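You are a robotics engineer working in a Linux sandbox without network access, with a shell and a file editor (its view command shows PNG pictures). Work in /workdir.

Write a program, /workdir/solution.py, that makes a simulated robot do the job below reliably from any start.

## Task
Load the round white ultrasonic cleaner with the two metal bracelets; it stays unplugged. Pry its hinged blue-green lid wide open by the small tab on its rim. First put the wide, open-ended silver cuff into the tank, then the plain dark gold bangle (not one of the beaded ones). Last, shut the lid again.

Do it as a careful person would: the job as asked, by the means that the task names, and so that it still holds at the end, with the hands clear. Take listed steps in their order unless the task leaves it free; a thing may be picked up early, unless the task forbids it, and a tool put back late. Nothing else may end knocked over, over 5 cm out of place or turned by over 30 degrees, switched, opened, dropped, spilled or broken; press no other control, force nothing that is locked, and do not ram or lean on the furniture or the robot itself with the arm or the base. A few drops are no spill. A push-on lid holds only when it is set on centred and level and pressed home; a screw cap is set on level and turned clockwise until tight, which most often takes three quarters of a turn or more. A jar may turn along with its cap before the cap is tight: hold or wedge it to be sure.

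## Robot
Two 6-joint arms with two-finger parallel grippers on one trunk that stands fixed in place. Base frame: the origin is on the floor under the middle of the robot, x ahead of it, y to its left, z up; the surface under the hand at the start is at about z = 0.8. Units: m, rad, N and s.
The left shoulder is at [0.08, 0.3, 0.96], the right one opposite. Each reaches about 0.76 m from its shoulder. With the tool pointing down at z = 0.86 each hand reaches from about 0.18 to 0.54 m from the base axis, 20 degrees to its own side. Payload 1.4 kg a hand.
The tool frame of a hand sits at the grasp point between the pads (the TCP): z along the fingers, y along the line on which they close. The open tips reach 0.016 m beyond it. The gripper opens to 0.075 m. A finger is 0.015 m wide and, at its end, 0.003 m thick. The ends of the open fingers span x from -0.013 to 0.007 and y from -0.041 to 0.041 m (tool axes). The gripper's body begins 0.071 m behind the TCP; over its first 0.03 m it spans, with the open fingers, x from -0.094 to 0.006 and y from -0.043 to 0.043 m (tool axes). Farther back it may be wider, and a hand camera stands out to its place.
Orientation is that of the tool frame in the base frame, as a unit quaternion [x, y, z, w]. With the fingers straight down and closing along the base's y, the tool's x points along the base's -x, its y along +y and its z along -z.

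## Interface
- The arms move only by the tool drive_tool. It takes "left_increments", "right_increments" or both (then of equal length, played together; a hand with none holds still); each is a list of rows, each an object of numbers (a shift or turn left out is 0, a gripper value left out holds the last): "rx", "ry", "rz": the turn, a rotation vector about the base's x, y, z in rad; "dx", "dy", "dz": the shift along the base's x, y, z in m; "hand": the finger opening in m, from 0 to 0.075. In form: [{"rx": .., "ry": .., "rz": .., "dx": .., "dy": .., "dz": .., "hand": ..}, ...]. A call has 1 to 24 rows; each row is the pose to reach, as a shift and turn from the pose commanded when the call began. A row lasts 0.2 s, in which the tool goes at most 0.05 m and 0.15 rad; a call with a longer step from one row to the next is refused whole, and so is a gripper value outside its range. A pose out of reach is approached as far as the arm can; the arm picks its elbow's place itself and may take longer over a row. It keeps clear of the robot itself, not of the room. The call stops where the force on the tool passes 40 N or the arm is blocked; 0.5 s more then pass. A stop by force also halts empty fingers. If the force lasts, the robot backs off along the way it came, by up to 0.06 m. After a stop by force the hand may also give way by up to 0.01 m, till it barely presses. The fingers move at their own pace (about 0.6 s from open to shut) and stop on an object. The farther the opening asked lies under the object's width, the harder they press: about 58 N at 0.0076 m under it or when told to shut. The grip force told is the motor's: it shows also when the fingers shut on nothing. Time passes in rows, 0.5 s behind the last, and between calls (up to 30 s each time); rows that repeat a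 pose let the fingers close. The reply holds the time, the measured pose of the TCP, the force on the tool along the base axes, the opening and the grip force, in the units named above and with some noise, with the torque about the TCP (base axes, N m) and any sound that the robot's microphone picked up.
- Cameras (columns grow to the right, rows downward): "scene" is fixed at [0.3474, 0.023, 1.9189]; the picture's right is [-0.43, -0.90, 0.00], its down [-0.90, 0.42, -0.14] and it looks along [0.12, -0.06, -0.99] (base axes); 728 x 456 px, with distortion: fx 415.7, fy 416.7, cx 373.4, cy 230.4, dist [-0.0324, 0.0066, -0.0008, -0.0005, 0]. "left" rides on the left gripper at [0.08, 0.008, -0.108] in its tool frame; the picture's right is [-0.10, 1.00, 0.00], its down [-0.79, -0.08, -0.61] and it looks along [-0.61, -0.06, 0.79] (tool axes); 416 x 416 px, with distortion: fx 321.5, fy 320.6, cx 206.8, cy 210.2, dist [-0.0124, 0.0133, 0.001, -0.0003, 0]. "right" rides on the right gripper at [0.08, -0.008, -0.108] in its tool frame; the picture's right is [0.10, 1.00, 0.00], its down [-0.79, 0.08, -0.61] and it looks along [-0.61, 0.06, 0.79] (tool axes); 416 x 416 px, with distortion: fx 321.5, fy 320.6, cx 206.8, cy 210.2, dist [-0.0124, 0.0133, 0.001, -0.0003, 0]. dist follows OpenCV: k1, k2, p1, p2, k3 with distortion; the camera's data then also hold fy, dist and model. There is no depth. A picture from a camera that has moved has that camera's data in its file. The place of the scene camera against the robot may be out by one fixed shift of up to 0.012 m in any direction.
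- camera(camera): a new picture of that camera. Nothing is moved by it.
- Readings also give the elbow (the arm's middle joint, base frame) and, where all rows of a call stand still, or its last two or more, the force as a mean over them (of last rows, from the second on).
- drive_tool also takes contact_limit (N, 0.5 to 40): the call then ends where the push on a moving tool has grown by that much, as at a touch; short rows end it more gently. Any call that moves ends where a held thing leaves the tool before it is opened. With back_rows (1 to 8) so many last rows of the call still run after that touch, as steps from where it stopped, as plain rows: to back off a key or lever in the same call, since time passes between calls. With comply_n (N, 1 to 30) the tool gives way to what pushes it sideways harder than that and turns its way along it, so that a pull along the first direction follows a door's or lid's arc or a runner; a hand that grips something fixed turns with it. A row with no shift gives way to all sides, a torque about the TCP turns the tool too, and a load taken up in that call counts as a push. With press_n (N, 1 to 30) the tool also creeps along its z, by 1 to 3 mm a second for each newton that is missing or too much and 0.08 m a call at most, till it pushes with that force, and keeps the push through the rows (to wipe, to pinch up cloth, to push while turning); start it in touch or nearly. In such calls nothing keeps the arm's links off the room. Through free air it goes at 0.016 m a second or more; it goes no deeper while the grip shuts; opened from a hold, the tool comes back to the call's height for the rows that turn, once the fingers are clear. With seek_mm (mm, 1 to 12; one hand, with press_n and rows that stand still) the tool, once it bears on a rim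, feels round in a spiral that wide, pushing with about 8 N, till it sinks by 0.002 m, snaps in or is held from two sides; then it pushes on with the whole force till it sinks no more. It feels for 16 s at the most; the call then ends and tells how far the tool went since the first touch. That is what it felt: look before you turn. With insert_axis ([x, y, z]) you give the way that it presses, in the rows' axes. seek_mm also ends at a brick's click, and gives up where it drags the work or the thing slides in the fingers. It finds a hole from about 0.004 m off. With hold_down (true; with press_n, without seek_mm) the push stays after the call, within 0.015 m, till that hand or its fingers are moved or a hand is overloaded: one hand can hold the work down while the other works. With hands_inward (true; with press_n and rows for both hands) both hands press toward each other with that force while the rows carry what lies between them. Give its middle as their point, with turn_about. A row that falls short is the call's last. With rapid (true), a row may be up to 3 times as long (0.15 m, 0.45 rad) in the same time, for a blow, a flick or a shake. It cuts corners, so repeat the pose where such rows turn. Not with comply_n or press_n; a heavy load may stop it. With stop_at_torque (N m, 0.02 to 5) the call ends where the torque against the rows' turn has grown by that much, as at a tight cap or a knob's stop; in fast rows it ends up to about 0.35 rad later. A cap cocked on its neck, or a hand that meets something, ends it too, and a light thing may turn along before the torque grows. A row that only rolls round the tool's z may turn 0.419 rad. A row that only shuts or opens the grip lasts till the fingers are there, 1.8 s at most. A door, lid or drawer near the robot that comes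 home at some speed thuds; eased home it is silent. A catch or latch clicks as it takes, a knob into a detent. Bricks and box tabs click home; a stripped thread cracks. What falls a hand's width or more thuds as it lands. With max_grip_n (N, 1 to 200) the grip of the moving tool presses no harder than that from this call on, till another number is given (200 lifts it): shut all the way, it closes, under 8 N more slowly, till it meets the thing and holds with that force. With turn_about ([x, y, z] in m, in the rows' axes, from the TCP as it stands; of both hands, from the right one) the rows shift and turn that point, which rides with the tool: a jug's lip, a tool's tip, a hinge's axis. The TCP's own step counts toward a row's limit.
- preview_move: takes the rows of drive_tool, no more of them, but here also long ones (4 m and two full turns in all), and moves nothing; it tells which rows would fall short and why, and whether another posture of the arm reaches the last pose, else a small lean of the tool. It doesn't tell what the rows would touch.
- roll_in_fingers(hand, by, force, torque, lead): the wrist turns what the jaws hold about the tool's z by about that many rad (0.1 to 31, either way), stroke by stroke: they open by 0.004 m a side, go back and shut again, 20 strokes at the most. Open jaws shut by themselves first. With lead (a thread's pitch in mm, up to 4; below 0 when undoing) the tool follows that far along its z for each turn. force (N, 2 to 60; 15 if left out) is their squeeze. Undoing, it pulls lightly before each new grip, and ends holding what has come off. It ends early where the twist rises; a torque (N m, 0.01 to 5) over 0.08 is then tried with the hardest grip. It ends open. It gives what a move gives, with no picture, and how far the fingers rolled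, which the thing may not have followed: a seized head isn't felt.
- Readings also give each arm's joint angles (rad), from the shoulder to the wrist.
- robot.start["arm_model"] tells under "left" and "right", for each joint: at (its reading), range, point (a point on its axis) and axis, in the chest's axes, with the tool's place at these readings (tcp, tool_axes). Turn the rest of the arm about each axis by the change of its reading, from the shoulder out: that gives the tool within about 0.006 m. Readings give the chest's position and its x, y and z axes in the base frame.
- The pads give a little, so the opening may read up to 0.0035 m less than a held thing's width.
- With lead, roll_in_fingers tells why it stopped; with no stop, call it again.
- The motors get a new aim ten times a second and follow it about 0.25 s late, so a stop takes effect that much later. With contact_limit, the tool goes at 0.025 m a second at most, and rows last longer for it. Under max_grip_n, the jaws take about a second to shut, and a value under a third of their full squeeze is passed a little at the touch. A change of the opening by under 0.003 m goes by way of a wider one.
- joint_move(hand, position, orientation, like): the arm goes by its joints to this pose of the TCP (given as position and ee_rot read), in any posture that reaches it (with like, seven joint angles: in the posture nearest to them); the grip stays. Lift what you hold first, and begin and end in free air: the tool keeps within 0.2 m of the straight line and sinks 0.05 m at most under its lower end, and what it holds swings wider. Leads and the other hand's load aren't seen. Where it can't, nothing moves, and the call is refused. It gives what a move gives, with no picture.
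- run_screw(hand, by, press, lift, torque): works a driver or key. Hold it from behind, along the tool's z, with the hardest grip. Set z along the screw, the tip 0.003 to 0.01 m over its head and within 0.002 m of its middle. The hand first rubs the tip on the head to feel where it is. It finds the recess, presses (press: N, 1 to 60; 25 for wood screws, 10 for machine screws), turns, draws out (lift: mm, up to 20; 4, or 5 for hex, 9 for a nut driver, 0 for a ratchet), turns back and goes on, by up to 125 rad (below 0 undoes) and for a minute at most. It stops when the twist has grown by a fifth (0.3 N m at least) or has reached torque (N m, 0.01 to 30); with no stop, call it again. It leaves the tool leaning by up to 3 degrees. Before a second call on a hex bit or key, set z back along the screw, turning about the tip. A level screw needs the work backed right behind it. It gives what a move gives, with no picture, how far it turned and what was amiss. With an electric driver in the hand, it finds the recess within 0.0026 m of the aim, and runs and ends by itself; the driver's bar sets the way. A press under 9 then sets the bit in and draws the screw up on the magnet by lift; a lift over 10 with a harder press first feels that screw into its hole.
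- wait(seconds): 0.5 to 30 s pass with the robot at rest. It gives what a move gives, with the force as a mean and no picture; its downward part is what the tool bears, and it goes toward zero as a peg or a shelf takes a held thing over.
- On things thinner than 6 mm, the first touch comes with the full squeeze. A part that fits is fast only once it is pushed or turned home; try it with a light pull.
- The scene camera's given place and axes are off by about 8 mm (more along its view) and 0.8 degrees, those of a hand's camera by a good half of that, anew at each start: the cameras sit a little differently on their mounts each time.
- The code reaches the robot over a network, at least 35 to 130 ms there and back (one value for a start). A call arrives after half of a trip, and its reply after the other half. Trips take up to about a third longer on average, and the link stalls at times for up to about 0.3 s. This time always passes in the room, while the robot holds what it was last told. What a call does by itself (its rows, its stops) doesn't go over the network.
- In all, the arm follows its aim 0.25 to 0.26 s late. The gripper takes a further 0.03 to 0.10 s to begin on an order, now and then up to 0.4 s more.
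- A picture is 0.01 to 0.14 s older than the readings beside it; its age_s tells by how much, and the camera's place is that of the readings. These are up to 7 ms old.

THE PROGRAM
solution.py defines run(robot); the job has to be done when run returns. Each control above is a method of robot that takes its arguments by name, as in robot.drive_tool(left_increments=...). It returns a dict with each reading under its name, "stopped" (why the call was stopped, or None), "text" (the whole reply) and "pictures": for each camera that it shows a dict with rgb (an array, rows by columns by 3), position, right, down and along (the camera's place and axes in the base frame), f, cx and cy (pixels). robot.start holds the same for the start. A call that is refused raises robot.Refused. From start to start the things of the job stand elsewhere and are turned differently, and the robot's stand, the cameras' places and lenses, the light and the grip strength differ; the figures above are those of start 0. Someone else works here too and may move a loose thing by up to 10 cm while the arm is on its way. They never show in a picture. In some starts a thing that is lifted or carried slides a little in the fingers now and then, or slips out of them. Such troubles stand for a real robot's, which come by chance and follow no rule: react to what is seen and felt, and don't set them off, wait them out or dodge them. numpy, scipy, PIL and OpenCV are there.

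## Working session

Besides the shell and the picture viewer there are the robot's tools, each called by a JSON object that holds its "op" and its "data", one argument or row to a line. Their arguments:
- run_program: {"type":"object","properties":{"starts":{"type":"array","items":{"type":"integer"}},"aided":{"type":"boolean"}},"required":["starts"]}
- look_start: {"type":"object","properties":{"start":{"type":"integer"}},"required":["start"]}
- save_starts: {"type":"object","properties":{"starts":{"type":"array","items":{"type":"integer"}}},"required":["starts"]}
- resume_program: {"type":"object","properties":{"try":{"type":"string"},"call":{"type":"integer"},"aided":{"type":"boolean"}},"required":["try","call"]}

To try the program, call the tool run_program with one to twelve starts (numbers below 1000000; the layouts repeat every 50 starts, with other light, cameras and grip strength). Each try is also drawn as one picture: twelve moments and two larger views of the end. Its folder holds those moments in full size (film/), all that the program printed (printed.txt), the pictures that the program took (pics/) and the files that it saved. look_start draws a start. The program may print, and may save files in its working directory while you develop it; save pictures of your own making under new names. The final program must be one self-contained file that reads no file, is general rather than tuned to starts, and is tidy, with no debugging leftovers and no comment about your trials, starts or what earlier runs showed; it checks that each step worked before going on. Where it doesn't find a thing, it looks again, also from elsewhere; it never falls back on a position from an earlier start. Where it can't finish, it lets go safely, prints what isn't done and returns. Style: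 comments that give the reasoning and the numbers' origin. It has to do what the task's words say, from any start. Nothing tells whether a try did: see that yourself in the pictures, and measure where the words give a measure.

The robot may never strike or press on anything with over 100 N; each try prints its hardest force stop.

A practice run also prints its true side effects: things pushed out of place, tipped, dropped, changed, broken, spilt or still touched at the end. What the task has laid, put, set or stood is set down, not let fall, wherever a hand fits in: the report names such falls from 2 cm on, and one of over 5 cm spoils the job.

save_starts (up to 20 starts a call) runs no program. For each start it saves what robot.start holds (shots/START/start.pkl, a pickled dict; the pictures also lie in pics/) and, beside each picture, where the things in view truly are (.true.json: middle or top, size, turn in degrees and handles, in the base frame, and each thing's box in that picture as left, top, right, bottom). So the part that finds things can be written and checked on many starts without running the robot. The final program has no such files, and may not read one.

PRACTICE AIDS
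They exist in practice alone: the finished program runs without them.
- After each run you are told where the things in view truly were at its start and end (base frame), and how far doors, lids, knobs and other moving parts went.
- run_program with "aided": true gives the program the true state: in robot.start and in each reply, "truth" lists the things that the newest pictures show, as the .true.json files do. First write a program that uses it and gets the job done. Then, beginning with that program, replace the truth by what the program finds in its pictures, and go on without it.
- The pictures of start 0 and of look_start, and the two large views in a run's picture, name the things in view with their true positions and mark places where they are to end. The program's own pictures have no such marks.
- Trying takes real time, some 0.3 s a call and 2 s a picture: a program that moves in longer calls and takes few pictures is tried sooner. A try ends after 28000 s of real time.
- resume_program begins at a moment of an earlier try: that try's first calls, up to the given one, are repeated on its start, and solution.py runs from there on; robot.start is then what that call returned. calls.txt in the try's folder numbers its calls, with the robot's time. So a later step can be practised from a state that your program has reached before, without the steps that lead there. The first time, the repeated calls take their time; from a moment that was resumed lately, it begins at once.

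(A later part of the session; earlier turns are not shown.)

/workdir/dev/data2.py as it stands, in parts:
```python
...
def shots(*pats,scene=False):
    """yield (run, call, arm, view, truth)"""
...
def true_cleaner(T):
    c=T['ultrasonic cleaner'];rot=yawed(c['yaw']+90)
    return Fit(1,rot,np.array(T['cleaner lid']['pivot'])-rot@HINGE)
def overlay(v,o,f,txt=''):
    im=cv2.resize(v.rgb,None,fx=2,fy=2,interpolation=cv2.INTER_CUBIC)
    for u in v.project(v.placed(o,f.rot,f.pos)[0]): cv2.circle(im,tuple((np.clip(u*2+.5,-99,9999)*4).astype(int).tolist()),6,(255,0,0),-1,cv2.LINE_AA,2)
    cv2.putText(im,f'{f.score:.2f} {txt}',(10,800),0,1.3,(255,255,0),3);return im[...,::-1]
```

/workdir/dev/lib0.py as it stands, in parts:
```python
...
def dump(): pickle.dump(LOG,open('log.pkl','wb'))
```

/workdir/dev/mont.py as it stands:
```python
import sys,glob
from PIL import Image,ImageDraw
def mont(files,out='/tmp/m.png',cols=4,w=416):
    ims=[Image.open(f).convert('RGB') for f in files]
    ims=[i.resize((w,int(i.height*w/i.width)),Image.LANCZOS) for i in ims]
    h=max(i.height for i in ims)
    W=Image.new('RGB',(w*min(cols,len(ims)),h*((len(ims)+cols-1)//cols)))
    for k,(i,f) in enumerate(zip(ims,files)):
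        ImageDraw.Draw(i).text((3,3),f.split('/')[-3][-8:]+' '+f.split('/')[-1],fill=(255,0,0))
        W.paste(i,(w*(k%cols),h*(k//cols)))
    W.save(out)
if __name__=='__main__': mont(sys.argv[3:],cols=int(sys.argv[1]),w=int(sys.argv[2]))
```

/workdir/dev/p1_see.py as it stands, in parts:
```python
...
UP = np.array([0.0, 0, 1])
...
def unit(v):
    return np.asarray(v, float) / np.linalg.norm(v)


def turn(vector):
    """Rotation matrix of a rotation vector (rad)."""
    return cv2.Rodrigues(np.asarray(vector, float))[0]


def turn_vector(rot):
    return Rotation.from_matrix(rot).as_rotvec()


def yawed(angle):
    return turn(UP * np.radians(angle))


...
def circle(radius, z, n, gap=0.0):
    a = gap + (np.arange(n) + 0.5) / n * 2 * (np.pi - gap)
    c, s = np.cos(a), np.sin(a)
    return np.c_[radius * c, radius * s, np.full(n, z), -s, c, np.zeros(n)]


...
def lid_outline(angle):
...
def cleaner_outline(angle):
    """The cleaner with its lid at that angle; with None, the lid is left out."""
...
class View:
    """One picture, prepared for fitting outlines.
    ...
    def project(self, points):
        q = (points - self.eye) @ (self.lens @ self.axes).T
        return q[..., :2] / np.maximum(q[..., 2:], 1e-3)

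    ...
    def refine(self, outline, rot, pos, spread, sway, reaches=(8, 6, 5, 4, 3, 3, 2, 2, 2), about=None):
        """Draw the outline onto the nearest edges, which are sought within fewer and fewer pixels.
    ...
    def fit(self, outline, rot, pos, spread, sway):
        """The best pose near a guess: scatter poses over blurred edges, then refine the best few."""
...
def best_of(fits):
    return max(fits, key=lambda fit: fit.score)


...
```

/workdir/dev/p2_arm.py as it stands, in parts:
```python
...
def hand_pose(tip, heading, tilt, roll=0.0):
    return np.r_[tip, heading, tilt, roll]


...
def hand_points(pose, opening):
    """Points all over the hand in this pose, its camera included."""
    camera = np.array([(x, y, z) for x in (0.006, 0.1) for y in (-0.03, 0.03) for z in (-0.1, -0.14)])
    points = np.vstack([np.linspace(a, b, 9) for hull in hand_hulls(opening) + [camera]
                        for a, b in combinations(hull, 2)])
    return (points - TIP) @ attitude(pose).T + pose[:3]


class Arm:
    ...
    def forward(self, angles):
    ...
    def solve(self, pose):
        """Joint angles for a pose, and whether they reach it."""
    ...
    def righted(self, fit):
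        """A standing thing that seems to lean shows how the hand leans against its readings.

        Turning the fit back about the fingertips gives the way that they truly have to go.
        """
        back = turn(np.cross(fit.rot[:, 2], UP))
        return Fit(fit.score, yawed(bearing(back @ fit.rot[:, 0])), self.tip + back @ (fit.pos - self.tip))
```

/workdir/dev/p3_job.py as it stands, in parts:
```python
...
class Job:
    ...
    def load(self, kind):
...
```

```bash
cd /workdir; head -14 runs/015_start15/trace.txt | cut -c1-170; grep FIT runs/015_start20/trace.txt | head -40; python3 dev/mont.py 4 420 runs/015_start15/fit03* runs/015_start12/fit03* runs/015_start20/fit03* runs/015_start20/fit04* runs/015_start20/fit11* runs/015_start20/fit46* runs/015_start20/fit53* runs/015_start19/fit11*
```

```text
   FIT 1 fingers 1.34 [-4.2  0.5  0.4] [-0. -0.  0.]
   FIT 2 fingers 1.22 [-1.5 -2.6  3.2] [ 0.1  0.  -0. ]
l aim [0.2  0.5  0.97] [55.  0.  0.] err [ 2.  1. -3.] w 0.0749  | lid -0.0 u[0.493, 0.0, 0.855]-90.0/0 s[0.447, -0.251, 0.812]-20.0/0 g[0.506, 0.168, 0.806]90.0/0
r aim [ 0.2  -0.5   0.97] [-55.   0.   0.] err [-1.  2.  1.] w 0.0749  | lid -0.0   
   cam 3 scene  | lid -0.0   
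   survey 0 0.6896814513722931 [0.53758667 0.00085824 0.8       ]
l aim [0.363 0.073 0.963] [-21.  76.  90.] err [ 0.  3. -3.] w 0.0499  | lid -0.0   
   rest [ 0.  3. -3.]
   cam 7 left  | lid -0.0   
   FIT 3 cleaner 0.51 [ 14.3 -33.7  72.7] [-0.9  4.3 -0.9]
l aim [0.2  0.5  0.97] [55.  0.  0.] err [-2.  0. -1.] w 0.0499  | lid -0.0   
   cam 10 scene  | lid -0.0   
   survey 0 0.6879464243024758 [0.5376102  0.00081151 0.8       ]
l aim [0.363 0.073 0.963] [-21.  76.  90.] err [-2.  1. -2.] w 0.0499  | lid -0.0   
   FIT 1 fingers 1.3 [ 3.6  1.6 -4.9] [ 0. -0. -0.]
   FIT 2 fingers 1.08 [-7.7 -0.9  4. ] [-0.2  0.   0.1]
   FIT 3 cleaner 0.92 [  2.   -9.1 -15.4] [-2.6 -0.2  0.7]
   FIT 4 cleaner 1.01 [ 3.8 -4.  -2. ] [-2.6  1.1  0.2]
   FIT 5 bracelet 0.93 [-16.1   0.4  -5.3] [ 0.5  2.  -0. ]
   FIT 6 bracelet 0.58 [12.8  6.2 -1.5] [-1.   2.3  0.1]
   FIT 7 bracelet 0.85 [ 0.4 -1.2 -1.1] [0.1 2.6 0. ]
   FIT 8 bracelet 0.33 [-18.   -2.4 -14.9] [-0.4  0.1  0. ]
   FIT 9 bracelet 1.14 [-3.5 -2.2  3. ] [-5.3 -1.2  0.6]
   FIT 10 bracelet 0.88 [-1.3 -0.   0. ] [0.2 2.4 0.6]
   FIT 11 cleaner 0.57 [-14.1  -8.5  -6.1] [-0.4  2.8  1.6]
   FIT 12 bracelet 0.87 [-14.6   1.   -6.9] [-0.6  1.5  0. ]
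   FIT 13 bracelet 0.62 [13.1  6.4 -2.3] [ 0.  2. -0.]
   FIT 14 bracelet 0.99 [ 0.3 -5.  -0.1] [-0.4  2.3  0. ]
   FIT 15 bracelet 0.31 [  3.    0.1 -16.8] [ 0.6  4.3 -0.1]
   FIT 16 bracelet 1.06 [-3.5 -2.7  1.2] [-3.4  1.   3.1]
   FIT 17 bracelet 0.97 [-1.9 -1.1  1.1] [-1.8  1.4  1.2]
   FIT 18 cleaner 0.54 [-14.2  -8.9  -6. ] [-0.5  2.7  1.4]
   FIT 19 bracelet 0.96 [-15.7   0.6  -5.4] [0.2 1.8 0. ]
   FIT 20 bracelet 0.61 [14.   7.6 -3.2] [-0.3  1.9  0. ]
   FIT 21 bracelet 0.94 [ 1.3 -1.  -2.3] [-0.4  2.   0. ]
   FIT 22 bracelet 0.38 [  4.2   0.9 -17.9] [-0.1  4.4 -0. ]
   FIT 23 bracelet 1.18 [-2.9 -1.7  3. ] [-5.7 -0.6  3.9]
   FIT 24 bracelet 0.99 [-0.6 -0.3  0.6] [-0.2 -1.9 -0.6]
   FIT 25 cleaner 0.57 [-14.1  -8.9  -6. ] [-0.5  2.6  1.4]
   FIT 26 bracelet 1.05 [-16.6   0.4  -4.5] [0.5 2.1 0. ]
   FIT 27 bracelet 0.58 [13.9  7.2 -3. ] [0.2 2.  0. ]
   FIT 28 bracelet 0.93 [ 1.5 -1.  -2.3] [-1.2  2.2 -0. ]
   FIT 29 bracelet 0.36 [  3.8   1.6 -17.3] [ 0.4  3.9 -0.1]
   FIT 30 bracelet 0.97 [-2.8 -1.7  4.7] [-3.6 -0.9 -1.6]
   FIT 31 bracelet 0.95 [-2.2 -1.6  1.3] [-2.   1.1 -5. ]
   FIT 32 cleaner 0.56 [-14.5  -9.1  -6.2] [-0.6  2.9  1.5]
   FIT 33 bracelet 0.99 [-16.9  -0.4  -4.1] [ 0.3  2.5 -0. ]
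   FIT 34 bracelet 0.55 [12.7  6.4 -2.1] [0.4 2.4 0. ]
   FIT 35 bracelet 0.96 [ 1.5 -0.7 -2.9] [-0.7  2.   0. ]
   FIT 36 bracelet 0.39 [  3.1   0.7 -16.8] [-0.1  4.3 -0. ]
   FIT 37 bracelet 1.03 [-2.  -2.3  3.1] [ -4.8  -0.4 -11.4]
   FIT 38 bracelet 1.02 [-1.4 -0.7  0.5] [-1.2  1.  -1.1]
   FIT 39 cleaner 0.56 [-13.9  -9.   -6.1] [-0.6  2.7  1.4]
   FIT 40 bracelet 0.96 [-16.8  -0.3  -4.2] [ 0.4  2.4 -0. ]
```

View /tmp/m.png

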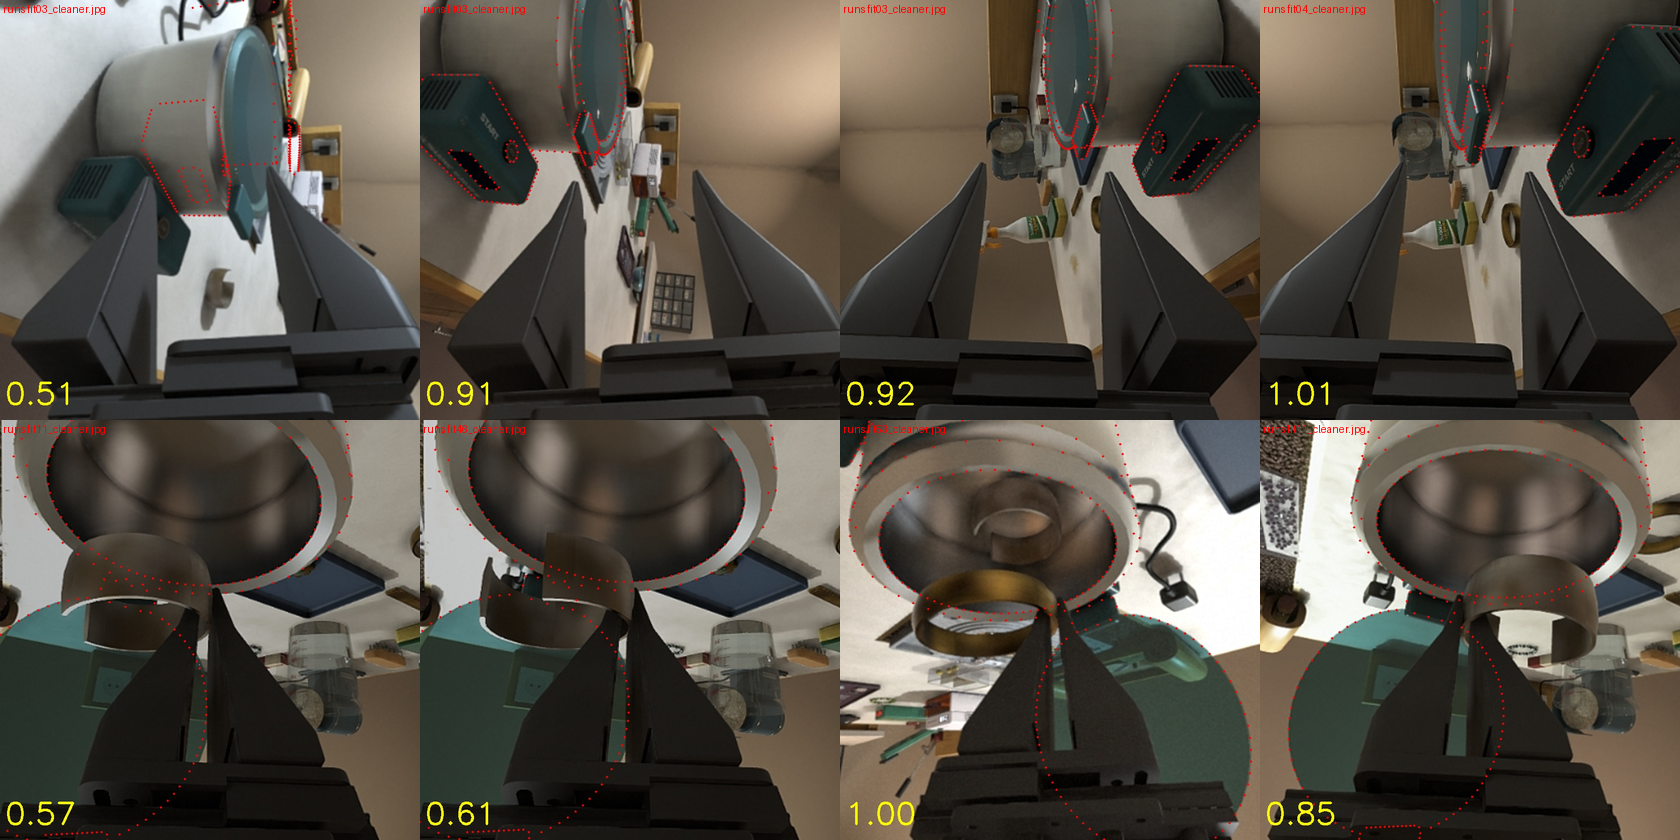

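```bash
cd /workdir/dev; cat > t18.py <<'E'
from data2 import *
for run,i,a,look,T in shots('015_start15'):
    v=look();c=true_cleaner(T);o=cleaner_outline(0)
    g=np.array([0.5376,0.0008,.8])
    for pos,sp,sw in ((c.pos,.02,3),(g,.024,3),(g,.024,4),(g,.035,4),(g,.045,4)):
        t=time.time();f=v.fit(o,c.rot,pos,sp,sw);print(sp,sw,round(f.score,2),f.pos-pos,np.degrees(turn_vector(f.rot)),a.righted(f).pos,round(time.time()-t,1))
    if i>20:break
E
python3 t18.py; grep -B3 -A12 thud ../runs/015_start12/trace.txt | cut -c1-150;  grep -B6 -A3 thud ../runs/015_start19/trace.txt | cut -c1-150
```

```text
0.02 3 0.45 [-0.013 -0.034  0.026] [ 2.149  4.899 -0.071] [ 0.507 -0.039  0.842] 0.4
0.024 3 0.48 [ 0.012 -0.031  0.072] [-0.692  5.058 -0.314] [ 0.557 -0.029  0.887] 0.4
0.024 4 0.49 [-0.032 -0.042  0.012] [ 5.577 11.134  2.9  ] [ 0.531 -0.053  0.854] 0.4
0.035 4 0.58 [ 0.041 -0.076  0.065] [1.14  3.69  1.486] [ 0.584 -0.077  0.882] 0.4
0.045 4 0.59 [ 0.041 -0.076  0.065] [1.112 3.58  1.853] [ 0.584 -0.077  0.882] 0.5
0.02 3 0.62 [-0.021 -0.023  0.051] [-4.222 -2.671  1.011] [ 0.482 -0.015  0.838] 0.4
0.024 3 0.51 [ 0.013 -0.032  0.072] [-0.529  4.698 -0.086] [ 0.557 -0.03   0.886] 0.4
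0.024 4 0.5 [ 0.023 -0.043  0.067] [2.448 2.337 1.551] [ 0.564 -0.046  0.88 ] 0.4
0.035 4 0.58 [ 0.039 -0.074  0.064] [1.223 3.89  0.94 ] [ 0.582 -0.075  0.882] 0.4
0.045 4 0.57 [ 0.041 -0.078  0.064] [1.463 4.083 0.515] [ 0.585 -0.079  0.883] 0.5
0.02 3 0.63 [-0.021 -0.022  0.051] [-4.318 -2.611  1.309] [ 0.483 -0.013  0.838] 0.4
0.024 3 0.52 [ 0.027 -0.049  0.067] [2.428 1.895 0.849] [ 0.567 -0.052  0.879] 0.4
0.024 4 0.5 [-0.017 -0.047  0.012] [6.244 5.423 2.564] [ 0.533 -0.06   0.842] 0.4
0.035 4 0.58 [ 0.04  -0.074  0.064] [1.067 3.799 1.202] [ 0.584 -0.075  0.881] 0.4
0.045 4 0.58 [ 0.04  -0.074  0.064] [1.047 3.665 0.863] [ 0.583 -0.075  0.88 ] 0.4
   rest [-1.  2.  8.]
l aim [ 0.728 -0.024  1.057] [-48.  87.   1.] err [1. 2. 5.] w 0.0497  | lid 93.2   
l aim [ 0.545 -0.     0.949] [-27.  76.  86.] err [-0.  2. -4.] w 0.0497  | lid 8.8   
   !! 80 ['heard: thud']
l aim [ 0.543 -0.001  0.9  ] [-24.  76.  90.] err [-2.  2. -4.] w 0.0497  | lid -0.0   
l aim [0.472 0.03  0.919] [-24.  76.  90.] err [-1. -2. -3.] w 0.0497  | lid -0.0   
   rest [-1. -2. -3.]
   cam 84 left  | lid -0.0   
   FIT 21 cleaner 0.74 [-3.   7.7 -1.4] [ 1.3 -1.4  0.1]
l aim [0.2  0.5  0.97] [55.  0.  0.] err [ 1. -1. -2.] w 0.0497  | lid -0.0   
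   cam 87 scene  | lid -0.0   
   survey 0 0.8632583089233689 [0.61990219 0.00247564 0.8       ]
   cam 74 right  | lid 97.3   
   FIT 20 lid 1.17 [2.6 1.2 1.5] [-0.1 -0.3 -0.3]
r aim [ 0.723 -0.032  1.085] [48. 84.  4.] err [-1. -2.  3.] w 0.0504  | lid 97.3   
   rest [-1. -2.  3.]
r aim [ 0.724 -0.03   1.083] [48. 84.  4.] err [ 0. -1.  3.] w 0.0504  | lid 97.3   
r aim [ 0.527 -0.05   0.973] [ 25.  76. -86.] err [-1. -0. -3.] w 0.0504  | lid 10.0   g[0.616, -0.067, 0.875]-161.0/27
   !! 81 ['heard: thud']
r aim [ 0.525 -0.048  0.923] [ 23.  76. -90.] err [-1. -1. -1.] w 0.0504  | lid -0.0   
r aim [ 0.453 -0.078  0.943] [ 23.  76. -90.] err [-1. -1. -4.] w 0.0504  | lid -0.0   
   rest [-2. -1. -4.]
```

```bash
cd /workdir/dev; cat > t18.py <<'E'
from data2 import *
ims=[]
for run,i,a,look,T in shots('015_start15'):
    v=look();c=true_cleaner(T);o=cleaner_outline(0)
    ims.append(overlay(v,o,c));print(a.rot,a.tip,v.eye)
    if i>10:break
cv2.imwrite('/tmp/m.png',cv2.resize(np.hstack(ims),None,fx=.7,fy=.7))
L=pickle.load(open('/workdir/runs/015_start15/log.pkl','rb'))
for n,k,r in L[3:9]:
    print(n,len(k.get('left_increments',[])),r.get('time_s'),r.get('left_position'),r.get('left_ee_rot'),r.get('left_joint angles'))
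print({k:v for k,v in L[7][2]['pictures']['left'].items() if k!='rgb'})
E
python3 t18.py
```

```text
[[ 0.361  0.227  0.905]
 [ 0.933 -0.093 -0.349]
 [ 0.005  0.969 -0.245]] [0.363 0.076 0.96 ] [0.282 0.189 0.998]
[[ 0.361  0.229  0.904]
 [ 0.932 -0.088 -0.351]
 [-0.     0.969 -0.245]] [0.361 0.074 0.961] [0.28  0.188 0.998]
camera 0 None None None None
drive_tool 24 14.1 [0.3013, 0.1941, 0.9722] [0.475, 0.752, 0.246, 0.386] [0.895, -0.51, 0.0, 2.522, 0.412, 2.26, -0.499]
drive_tool 10 16.8 [0.3482, 0.0812, 0.9645] [0.652, 0.445, 0.349, 0.506] [1.028, -0.051, 0.0, 2.752, -0.82, 2.206, -1.389]
wait 0 17.9 [0.3481, 0.0811, 0.9644] [0.652, 0.445, 0.349, 0.506] [1.028, -0.051, 0.0, 2.752, -0.82, 2.206, -1.388]
camera 0 None None None None
drive_tool 24 24.2 [0.2414, 0.3777, 0.982] [-0.062, 0.981, 0.094, 0.159] [-0.271, -0.459, 0.0, 2.175, 1.073, 1.686, -0.166]
{'position': array([0.281, 0.193, 0.997]), 'right': array([ 0.19 , -0.184,  0.964]), 'down': array([-0.856, -0.513,  0.07 ]), 'along': array([ 0.481, -0.839, -0.255]), 'f': 321.5, 'cx': 206.8, 'cy': 210.2, 'fy': 320.6, 'dist': array([-0.012,  0.013,  0.001, -0.   ,  0.   ]), 'model': 'radial', 'age_s': 0.077}
```

View /tmp/m.png

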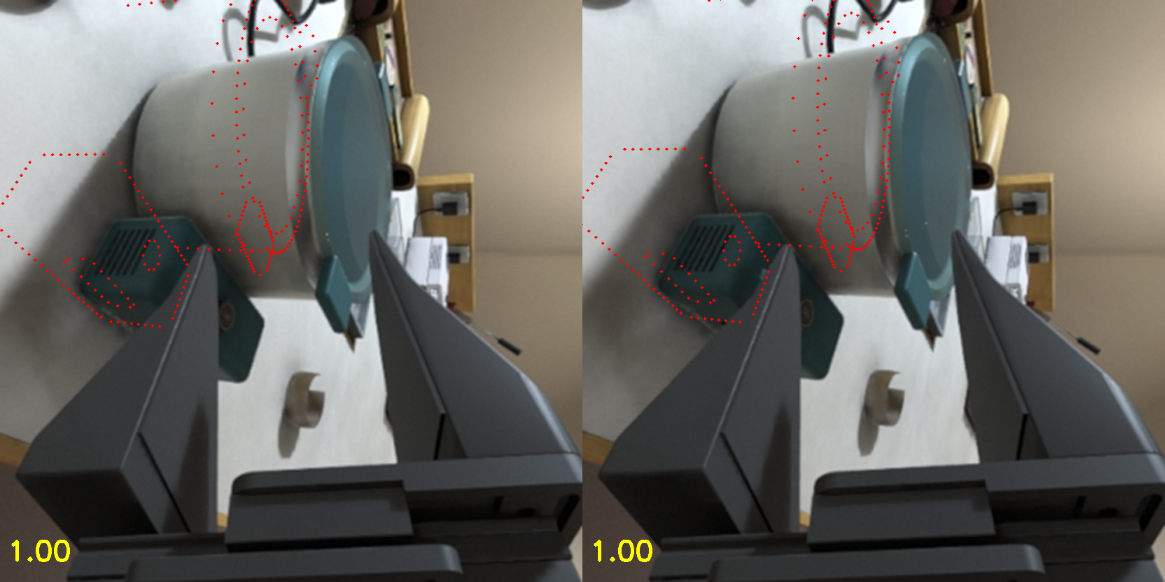

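```bash
cd /workdir; ls runs/015_start15/film runs/015_start15/pics | tr '\n' ' '; head -12 runs/015_start15/calls.txt | cut -c1-200; python3 - <<'E'
import pickle
L=pickle.load(open('/workdir/runs/015_start15/log.pkl','rb'))
print(L[6][2]['text'][:900])
print(L[0][2]['arm_model']['left']['range'], L[0][2]['chest position'])
for t in L[7][2]['truth']:
    if 'cleaner' in t['name']: print(t)
E
```

```text
runs/015_start15/film: 00_0s.png 01_8s.png 02_27s.png 03_43s.png 04_62s.png 05_71s.png 06_90s.png 07_103s.png 08_122s.png 09_139s.png 10_160s.png 11_161s.png  runs/015_start15/pics: 000_left.json 000_left.png 000_right.json 000_right.png 000_scene.json 000_scene.png 004_scene.json 004_scene.png 009_left.json 009_left.png 013_scene.json 013_scene.png 018_left.json 018_left.png 022_scene.json 022_scene.png 027_left.json 027_left.png 031_scene.json 031_scene.png 036_left.json 036_left.png 040_scene.json 040_scene.png 045_left.json 045_left.png 049_scene.json 049_scene.png 054_left.json 054_left.png 058_scene.json 058_scene.png 063_left.json 063_left.png 067_scene.json 067_scene.png 072_left.json 072_left.png 076_scene.json 076_scene.png 1 4.1 s drive_tool
2 7.6 s drive_tool
3 7.8 s camera
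4 14.1 s drive_tool
5 16.8 s drive_tool
6 17.9 s wait
7 18.1 s camera
8 24.2 s drive_tool
9 26.9 s drive_tool
10 27.1 s camera
11 33.3 s drive_tool
12 36.0 s drive_tool
time_s: 17.9
left_position: [0.3481, 0.0811, 0.9644]
left_ee_rot: [0.652, 0.445, 0.349, 0.506]
left_force: [-0.9, 0.9, 2.6]
left_mean force: [0.4, 1.04, 2.21]
left_moment: [0.02, 0.01, 0.01]
left_grip_width: 0.0499
left_finger_force: 0.1
left_joint angles: [1.028, -0.051, 0.0, 2.752, -0.82, 2.206, -1.388]
left_elbow: [0.063, 0.294, 1.2242]
right_position: [0.1999, -0.4979, 0.987]
right_ee_rot: [0.46, 0.888, -0.002, -0.003]
right_force: [-0.8, 2.9, -0.7]
right_mean force: [-1.04, 1.99, -1.43]
right_moment: [0.0, -0.03, -0.02]
right_grip_width: 0.0749
right_finger_force: 0.1
right_joint angles: [-0.953, 0.056, 0.0, 1.742, 1.347, 1.576, 0.003]
right_elbow: [0.08, -0.328, 1.2241]
chest position: [0.0001, 0.0001, 0.96]
chest axes: [[1.0, 0.0, 0.0], [0.0, 1.0, 0.0], [0.0, 0.0, 1.0]]
[[-2.58309, 3.01942], [-1.53589, 2.05949], [0.0, 0.0], [0.03491, 3.05433], [-1.53589, 1.53589], [0.03491, 3.10669], [-2.05949, 2.05949]] [0.0001, 0.0001, 0.96]
{'name': 'cleaner lid', 'centre': [0.509, 0.0, 0.916], 'handles': [[0.418, 0.0, 0.915]], 'moves': 'turns', 'axis': [0.0, 1.0, 0.0], 'pivot': [0.594, 0.0, 0.915], 'now': -0.0, 'shut_open': [0.0, 100.0]}
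{'name': 'cleaner start key', 'centre': [0.409, 0.0, 0.854], 'handles': [[0.409, 0.0, 0.855]], 'moves': 'slides', 'axis': [0.0, 0.0, -1.0], 'now': -0.0, 'shut_open': [0.0, 0.002]}
{'name': 'ultrasonic cleaner', 'centre': [0.493, 0.0, 0.855], 'size': [0.152, 0.21, 0.11], 'yaw': -90.0, 'tilt': 0, 'foot_top_z': [0.8, 0.91]}
{'name': 'ultrasonic cleaner cord', 'centre': [0.671, 0.017, 0.818], 'corners': [[0.769, 0.0, 0.832], [0.769, 0.0, 0.832], [0.587, 0.0, 0.82], [0.591, -0.005, 0.816]], 'top_z': 0.832}
{'name': 'ultrasonic cleaner plug', 'centre': [0.799, 0.0, 0.821], 'size': [0.036, 0.04, 0.043], 'yaw': -90.0, 'tilt': 2, 'foot_top_z': [0.799, 0.844]}
```

View /workdir/runs/015_start15/film.png

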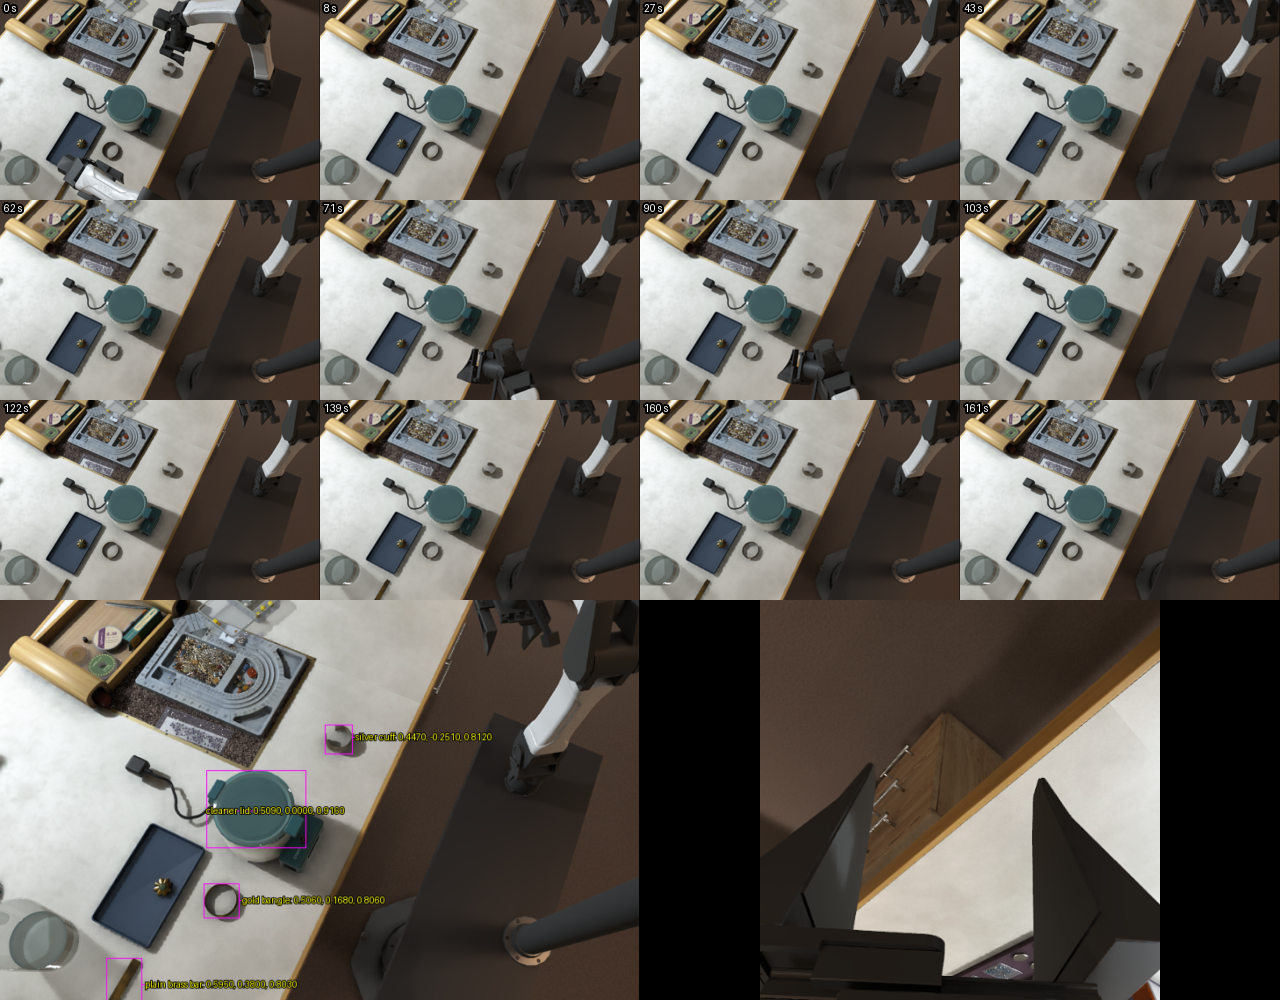

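```bash
cd /workdir; sed -n 24,36p runs/015_start15/calls.txt | tr '\n' ';'; cat runs/015_start15/pics/009_left.json | tr -d '\n ' | cut -c1-600; echo; cd dev; cat > t18.py <<'E'
from data2 import *
L=pickle.load(open('/workdir/runs/015_start15/log.pkl','rb'))
v=View(L[3][2]['pictures']['scene'])
im=cv2.imread('/workdir/runs/015_start15/film/05_71s.png');print(im.shape)
im=cv2.resize(im,None,fx=2,fy=2)
pose=hand_pose([0.363,0.076,0.96],-21,76,90)
for u in v.project(hand_points(pose,.05)): cv2.circle(im,tuple((u*2).astype(int).tolist()),1,(0,0,255),-1)
cv2.imwrite('/tmp/m.png',im[300:,300:1200])
for run,i,a,look,T in shots('015_start15'):
    v=look();c=true_cleaner(T);o=cleaner_outline(0)
    f=best_of(v.fit(o,yawed(y),a.tip+yawed(y)@(c.pos-a.tip)+[dx,dy,.03],.03,5) for y in (-30,0,30) for dx in (-.08,0) for dy in (-.1,-.05,0))
    print(f.score,f.pos,np.degrees(turn_vector(f.rot)),'true tip',c.pos+f.rot.T@(a.tip-f.pos),'true eye',c.pos+f.rot.T@(v.eye-f.pos));break
E
python3 t18.py
```

```text
24 65.2 s camera;25 71.4 s drive_tool;26 74.0 s drive_tool;27 75.2 s wait;28 75.3 s camera;29 81.5 s drive_tool;30 84.1 s drive_tool;31 84.3 s camera;32 90.5 s drive_tool;33 93.2 s drive_tool;34 94.3 s wait;35 94.5 s camera;36 100.5 s drive_tool;{"position":[0.2805,0.1925,0.9972],"right":[0.1899,-0.1845,0.9643],"down":[-0.8557,-0.5126,0.0705],"along":[0.4813,-0.8386,-0.2552],"f":321.5,"cx":206.8,"cy":210.2,"fy":320.6,"dist":[-0.0124,0.0133,0.001,-0.0003,0],"model":"radial","age_s":0.077}

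(400, 640, 3)
0.7588811275594046 [ 0.489 -0.031  0.856] [-10.019  -4.425  -1.7  ] true tip [0.389 0.082 0.931] true eye [0.309 0.184 0.993]
```

View /tmp/m.png

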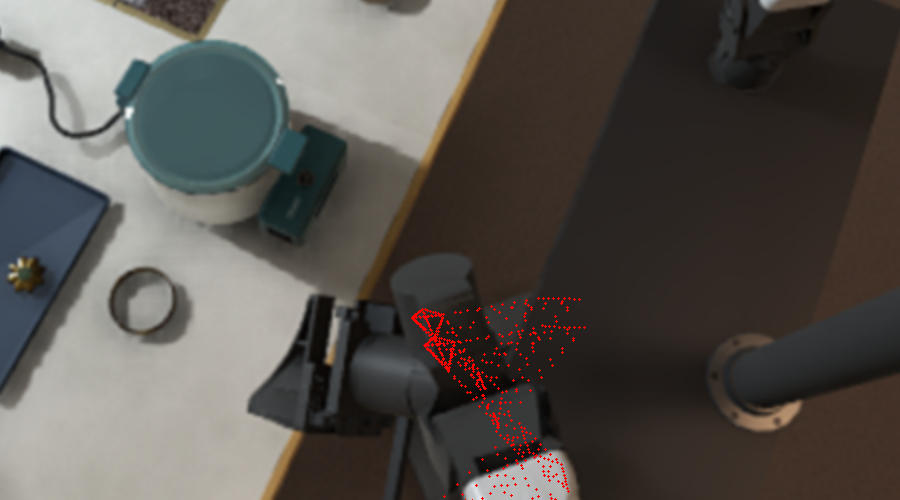

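```bash
cd /workdir/dev; cat > t18.py <<'E'
from data2 import *
for run,i,a,look,T in shots('015_start15'):
    v=look();c=true_cleaner(T);o=cleaner_outline(0)
    F=[]
    for y in (-10,10,30,50):
      for d in (.22,.27,.32):
        p=v.eye+d*unit(v.axes.T@np.linalg.inv(v.lens)@[252,125,1])-[0,0,.11]
        f=v.fit(o,yawed(y),p,.02,6);F.append(f);print(y,d,round(f.score,2),f.pos,np.degrees(turn_vector(f.rot)))
    f=best_of(F)
    print('true tip',c.pos+f.rot.T@(a.tip-f.pos),a.tip,'true eye',c.pos+f.rot.T@(v.eye-f.pos),v.eye)
    cv2.imwrite('/tmp/m.png',overlay(v,o,f));break
E
python3 t18.py
```

```text
-10 0.22 0.61 [ 0.486 -0.028  0.857] [-7.379 -4.625 -2.201]
-10 0.27 0.73 [ 0.489 -0.031  0.854] [-9.641 -3.767 -2.058]
-10 0.32 0.53 [ 0.479 -0.041  0.817] [ 1.757 15.006 -8.631]
10 0.22 0.56 [ 0.486 -0.019  0.852] [-4.072 -2.587  2.771]
10 0.27 0.76 [ 0.488 -0.028  0.852] [-8.376 -3.085 -0.168]
10 0.32 0.46 [ 0.51  -0.039  0.816] [10.003  9.354  6.317]
30 0.22 0.5 [0.48  0.05  0.829] [ 9.726  8.663 33.617]
30 0.27 0.57 [0.511 0.02  0.82 ] [10.898  6.448 35.495]
30 0.32 0.49 [ 0.497 -0.035  0.815] [ 7.775 10.27  23.132]
50 0.22 0.45 [0.455 0.04  0.837] [ 8.908  4.272 51.151]
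50 0.27 0.54 [ 0.475 -0.027  0.825] [ 6.79   9.435 52.932]
50 0.32 0.57 [ 0.486 -0.052  0.815] [ 9.081 11.661 48.437]
true tip [0.39  0.086 0.929] [0.363 0.076 0.96 ] true eye [0.311 0.192 0.986] [0.282 0.189 0.998]
```

View /tmp/m.png

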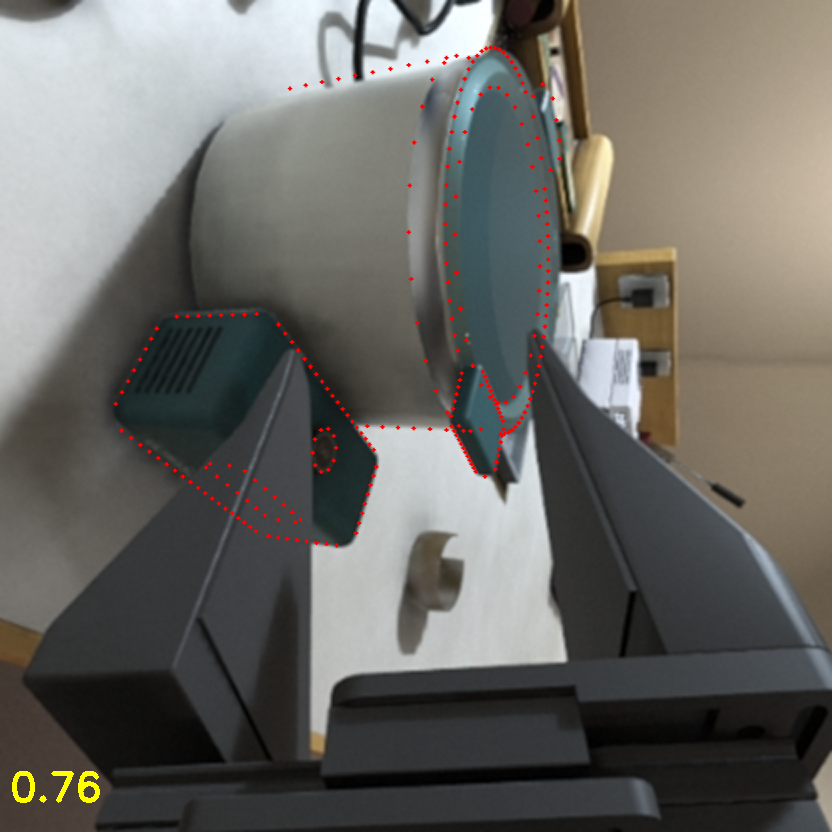

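```bash
cd /workdir/dev; cat > t19.py <<'E'
from data2 import *
out=[]
for run,i,a,look,T in shots('010_*','012_*','013_*','015_*'):
    c=true_cleaner(T);ang=T['cleaner lid']['now']
    if 'start15' in run and i>20 or run=='015_start20' and 50<i<150: continue
    level_=a.rot[2,2]>-.4
    if level_: o=cleaner_outline(ang if ang>1 else 0) if ang<30 else lid_outline(ang);tag='shut' if ang<30 else 'lid'
    elif a.tip[2]>.92: o=cleaner_outline(ang);tag='tank'
    else: continue
    if any(r[:3]==(run,a.side,tag) and r[3]>.75 for r in out): continue
    v=look();f=v.fit(o,c.rot,c.pos,.02,4)
    if f.score<.75: f=best_of([f]+[v.fit(o,turn(w),a.tip+turn(w)@(c.pos-a.tip),.03,4) for w in np.radians(8)*np.r_[np.eye(3),-np.eye(3)]])
    for _ in range(3): f=v.refine(o,f.rot,f.pos,.02,5,(4,3,2,2))
    L=pickle.load(open(f'/workdir/runs/{run}/log.pkl','rb'));q=[x[2][a.side+'_joint angles'] for x in L[:i] if 'left_position' in x[2]][-1]
    R=c.rot@f.rot.T;e=c.pos+R@(a.tip-f.pos)-a.tip
    out.append((run,a.side,tag,f.score,e,turn_vector(R),np.array(q)[a.JOINTS]))
    if f.score>.55: print(run[4:],a.side[0],tag,round(f.score,2),(e*1000).round(0),np.degrees(turn_vector(R)).round(1))
pickle.dump(out,open('/tmp/err.pkl','wb'))
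E
python3 t19.py | sort -s -k1,2 | awk '{k=$1 $2 $3; if(!(k in s)){s[k]=1; print}}'
```

```text
start0 l tank 0.94 [-3.  5. -3.] [1.5 1.  0.7]
start0 r shut 0.95 [ 8. -1. -8.] [-4.5 -0.   2.5]
start0 r lid 1.2 [ -2.  -3. -10.] [-1.7  0.5  1. ]
start0 r tank 0.97 [-2. -7. -4.] [-1.3  1.4  3.2]
start1 l tank 0.82 [-2.  7. -6.] [0.9 1.9 0.1]
start1 r shut 0.88 [ 10.  -3. -12.] [-4.7 -0.   1.1]
start1 r lid 1.23 [  1.  -0. -15.] [-0.9  1.6 -0.7]
start1 r tank 0.88 [-0. -9. -8.] [-3.   1.   0.9]
start10 l shut 0.97 [ 9.  4. -5.] [ 5.3 -0.5 -1.6]
start10 l lid 1.17 [  0.   3. -12.] [1.4 0.3 0.8]
start10 r tank 0.9 [-1. -8. -6.] [-3.2  0.4  1.4]
start11 l shut 0.95 [ 5.  3. -5.] [ 1.9  0.1 -1.2]
start11 l lid 1.18 [-4.  3. -9.] [0.5 2.  2. ]
start11 l tank 0.9 [-2.  5. -3.] [ 1.9  0.7 -0.5]
start11 r tank 1.05 [ -7. -17. -16.] [-6.4  1.8  2.9]
start12 l shut 0.98 [-11.  -1.  13.] [-4.7 -1.7 -0.9]
start12 l lid 1.05 [-22.  11.   5.] [-4.2 -0.4  1.9]
start12 l tank 0.89 [-10.  -4.  10.] [-2.2 -2.3  1.5]
start12 r tank 0.86 [-5. -1. -1.] [-0.9 -0.  -1.2]
start13 l shut 1.0 [-4. -1.  6.] [ 1.8 -1.6 -1.5]
start13 l lid 1.19 [-8. -0.  2.] [ 0.5 -2.5  0.9]
start13 r tank 0.87 [-6. -6. -3.] [ 0.6  2.5 -2.8]
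start14 l tank 0.97 [-1.  7. -2.] [ 1.6  0.2 -4.2]
start14 r shut 0.93 [10.  2. -6.] [-4.2  0.7  1.1]
start14 r lid 1.22 [ -1.  -2. -10.] [-1.2  0.1 -1.1]
start14 r tank 0.99 [-2. -6. -3.] [-2.9  0.5  2.1]
start15 l shut 0.83 [ 27.   8. -30.] [9.4 2.3 1.2]
start16 l tank 0.96 [-8. -1.  9.] [-4.2 -1.5  2.4]
start16 r shut 0.94 [ 17.  -1. -15.] [-8.3  2.   4.2]
start16 r lid 1.18 [  0.  -6. -21.] [-2.1  0.8  2.5]
start16 r tank 0.92 [ -2. -13.  -8.] [-2.3  3.   5.1]
start17 l shut 0.97 [ 4.  3. -6.] [-0.5  0.4 -1.6]
start17 l lid 1.19 [-7.  3. -5.] [-2.2  1.9  1.2]
start17 l tank 0.99 [-4.  4. -1.] [-0.4  1.   1.3]
start17 r tank 0.92 [ -1. -11.  -8.] [-1.   2.9 -0.1]
start18 l shut 0.97 [  8.   3. -12.] [ 2.8  1.5 -2. ]
start18 l lid 1.17 [ -2.   3. -13.] [-0.1  2.4  0.6]
start18 l tank 1.02 [-3.  7. -7.] [ 1.4  2.  -1.2]
start18 r tank 0.95 [-2. -7. -9.] [-4.9 -0.5  1.4]
start19 l tank 0.98 [-4.  3. -0.] [ 1.  -0.7 -0.2]
start19 r shut 0.88 [ 8.  2. -5.] [-3.   2.1  0.5]
start19 r tank 0.85 [-4. -4. -3.] [-2.   0.9  0.6]
start19 r lid 1.2 [ 1.  0. -7.] [-0.6  1.4 -1.4]
start2 l shut 0.9 [ 4. -2. -1.] [-0.3  1.8 -1.5]
start2 l lid 0.92 [-2. -6. -3.] [ -1.1   8.7 -11.8]
start2 l tank 0.97 [-5.  2.  2.] [-1.9  0.8  0.9]
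start2 r tank 0.8 [-3.  2.  1.] [-0.8 -1.1 -2.5]
start20 l tank 1.0 [-2.  3.  1.] [ 1.6 -1.  -1.5]
start20 r shut 0.92 [-5.  3. 13.] [ 2.7  0.2 -0.9]
start20 r tank 0.58 [-4.  6.  5.] [ 0.5 -3.1 -1.7]
start20 r lid 1.26 [-7.  3. 11.] [ 1.3 -0.9 -2.7]
start3 l tank 1.01 [-6.  2.  2.] [-0.1 -1.1 -0.9]
start3 r shut 0.96 [ 1. -2. -2.] [0.3 0.3 2.8]
start3 r lid 0.9 [-2. -0. -2.] [-3.2  7.4  8. ]
start3 r tank 0.81 [-4. -3.  1.] [1.7 0.7 0.9]
start4 l shut 0.94 [ 21.  12. -28.] [3.6 4.1 0. ]
start4 l lid 1.23 [  7.   6. -32.] [-0.6  7.6  1.4]
start4 l tank 0.86 [ -4.  18. -15.] [2.7 5.8 1.8]
start4 r tank 0.92 [-5.  3.  6.] [ 0.1 -3.1 -0.1]
start4 r lid 1.2 [-11.  -2.   9.] [ 1.4 -3.2 -1.5]
start4 r shut 0.8 [-12.  -2.  13.] [ 0.9 -2.4 -0.5]
start5 l tank 0.83 [-5.  3. -1.] [-1.6  1.4  3.3]
start5 r shut 0.96 [-6.  0.  5.] [ 2.8 -0.9  1. ]
start5 r lid 1.22 [-11.  -2.   7.] [ 2.5 -0.5 -1.6]
start5 r tank 0.79 [-5.  1.  5.] [ 1.4 -1.8 -1.3]
start6 l shut 0.96 [-3.  2.  3.] [-1.3 -0.5 -1.2]
start6 l lid 0.98 [-5. -6.  3.] [ 0.1 -0.5 -0.1]
start6 l tank 0.93 [-6.  0.  4.] [-0.8 -0.8  0.4]
start6 r tank 0.82 [ 2.  5. 25.] [-0.2 -6.1  3.5]
start7 l shut 1.01 [ 14.   5. -16.] [ 4.   1.6 -1.7]
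start7 l lid 1.19 [  2.   2. -20.] [-0.1  3.9  0.1]
start7 l tank 1.04 [-2. 10. -9.] [ 1.9  3.3 -0.8]
start7 r tank 0.97 [-1. -5. -2.] [-2.1 -0.5  3.1]
start7 r lid 1.11 [-1. -3. -8.] [-1.2 -2.2 -0.1]
start7 r shut 0.78 [ 6.  4. -5.] [-5.8  1.2  0.4]
start8 l tank 0.83 [-3.  0.  2.] [ 0.8 -1.   1.5]
start8 r shut 0.95 [-12.   8.  19.] [ 2.4 -1.7  1.8]
start8 r lid 1.18 [-18.  -4.  19.] [ 0.4 -5.9 -1.5]
start8 r tank 0.75 [-3.  5. 12.] [ 1.2 -5.2  1.5]
start9 l tank 1.03 [-5. -2.  4.] [-0.7 -1.2 -0.6]
start9 r shut 0.93 [ 14.  -2. -12.] [-6.1  0.5  2.1]
start9 r lid 1.22 [  3.  -5. -18.] [-2.5  1.2  0.4]
start9 r tank 0.86 [ -0. -12.  -8.] [-2.9  2.4  3.3]
```

```bash
cd /workdir/dev; cat > t20.py <<'E'
from data2 import *
out=[r for r in pickle.load(open('/tmp/err.pkl','rb')) if r[3]>.74 and not r[0].startswith('010')]
L=pickle.load(open('/workdir/runs/015_start15/log.pkl','rb'))
class R: start=L[0][2]
A={h:Arm(R,h) for h in('left','right')}
print(A['left'].points,A['left'].axes,A['left'].home_tip)
keys=sorted({(r[0],r[1]) for r in out})
def jac(a,q):
    tip,rot,P,X=a.forward(q);return np.c_[np.cross(X,tip-P),X].T,tip,rot,P,X
for use in (0,1):
    rows=[];y=[];G=13
    for r in out:
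        a=A[r[1]];J,tip,rot,P,X=jac(a,r[6]);M=np.zeros((6,6*len(keys)+G));k=keys.index(r[:2]);M[:,6*k:6*k+6]=J
        com=tip-rot[:,2]*.13
        tau=np.cross(com-P,-UP);tau=(tau*X).sum(1)
        if use: M[:,-G:-G+6]=J*tau; M[:3,-7:-4]=rot*[1,a.sign,1]
        W=np.r_[[1/.002]*3,[1/.012]*3];rows.append(M*W[:,None]);y.append(np.r_[r[4],r[5]]*W)
    H=np.vstack(rows);Y=np.concatenate(y);pr=np.r_[[1/.06]*(6*len(keys)),[1]*G]
    x=np.linalg.solve(H.T@H+np.diag(pr**2),H.T@Y);res=((Y-H@x).reshape(-1,6)/W)*np.r_[[1000]*3,[57.3]*3]
    m=[sum(o[:2]==r[:2] for o in out)>=3 for r in out]
    print(use,'rms',np.sqrt((res[m]**2).mean(0)),x[-G:])
    for t in('shut','lid','tank'): print(t,res[[mm and r[2]==t and r[1]=='left' for mm,r in zip(m,out)]].mean(0))
    if use==0:
      for k,key in enumerate(keys):
        if sum(o[:2]==key for o in out)>=3: a=A[key[1]];d=x[6*k:6*k+6];print(key,np.degrees(d).round(1),(jac(a,a.home)[0]@d*1000)[:3].round(0))
E
python3 t20.py
```

```text
[[0.06  0.3   0.919]
 [0.08  0.3   0.96 ]
 [0.198 0.299 1.196]
 [0.44  0.297 1.127]
 [0.48  0.296 1.053]
 [0.441 0.297 1.018]] [[ 0.     0.    -1.   ]
 [ 0.009  1.     0.   ]
 [ 0.009  1.     0.   ]
 [ 0.009  1.     0.   ]
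 [ 1.    -0.009  0.01 ]
 [-0.01  -0.011  1.   ]] [0.399 0.299 0.87 ]
0 rms [4.295 3.944 3.017 0.694 0.779 1.047] [0. 0. 0. 0. 0. 0. 0. 0. 0. 0. 0. 0. 0.]
shut [ 5.241  1.386 -0.157  0.026 -0.411 -1.251]
lid [-2.667 -1.877 -1.788 -0.896  0.279  1.129]
tank [ 0.539 -0.222  1.238  0.557 -0.652 -0.359]
('012_start0', 'right') [-0.8  0.6 -0.4  1.9 -1.8 -3.1] [-7. -1. -0.]
('012_start1', 'right') [-0.5  1.5 -1.   2.5  0.  -1.7] [-7. -4. -3.]
('012_start4', 'left') [-1.8  3.  -2.5  5.5 -0.8  1.6] [-15.   7.  -4.]
('012_start4', 'right') [ 1.  -2.8  3.4 -2.7  1.6 -0. ] [-3.  1.  2.]
('012_start5', 'right') [ 0.  -2.   1.9 -1.2 -0.5  1.7] [-3.  3.  3.]
('012_start6', 'left') [-0.1 -1.6  1.8 -0.2 -0.6  1.1] [-7. -2.  2.]
('012_start7', 'left') [-1.3  1.7 -1.1  3.2 -1.7 -0.6] [-11.   3.  -3.]
('012_start8', 'right') [ 0.6 -3.4  2.7 -3.  -0.5 -1.3] [4. 4. 7.]
('012_start9', 'right') [-1.1  1.7 -1.6  3.3 -1.4 -3.6] [-8. -5. -1.]
('013_start11', 'left') [-0.2  0.3 -0.4  1.9  0.2 -0.6] [-6.  3.  1.]
('013_start14', 'right') [-0.1  1.3 -1.9  3.   0.4 -2.4] [-4. -4.  2.]
('013_start16', 'right') [-2.1  1.5 -1.   3.5 -4.2 -5.1] [-12.  -3.  -2.]
('013_start17', 'left') [-0.7 -0.4  0.7  0.7 -1.2  1.4] [-6. -0.  1.]
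('013_start18', 'left') [-0.7  1.1 -1.1  2.7 -1.  -1. ] [-8.  2. -1.]
('013_start7', 'left') [-1.3  1.5 -0.7  2.9 -1.7 -0.7] [-11.   3.  -4.]
('013_start7', 'right') [-0.2  0.9 -1.3  2.3 -0.2 -3.6] [-4. -3.  1.]
('013_start8', 'right') [ 0.5 -3.2  2.3 -2.8 -0.6 -1.3] [5. 4. 8.]
('013_start9', 'right') [-1.   1.7 -1.7  3.4 -1.2 -3.6] [-8. -5. -1.]
('015_start12', 'left') [ 0.4 -2.4  1.4 -0.7 -0.2  1.9] [-1. -5.  8.]
('015_start19', 'right') [ 0.1  1.2 -2.2  3.1  0.8 -0.9] [-3. -2.  3.]
1 rms [3.514 3.958 2.89  0.783 0.677 0.736] [ 0.     0.01   0.083  0.045  1.126 -0.414  0.002 -0.003  0.003  0.     0.     0.     0.   ]
shut [ 3.043  1.34  -0.447 -0.053  0.047 -0.318]
lid [-1.245 -1.824  0.202 -0.989  0.29   0.401]
tank [ 0.964  0.254  0.433  0.716 -0.1   -0.775]
```

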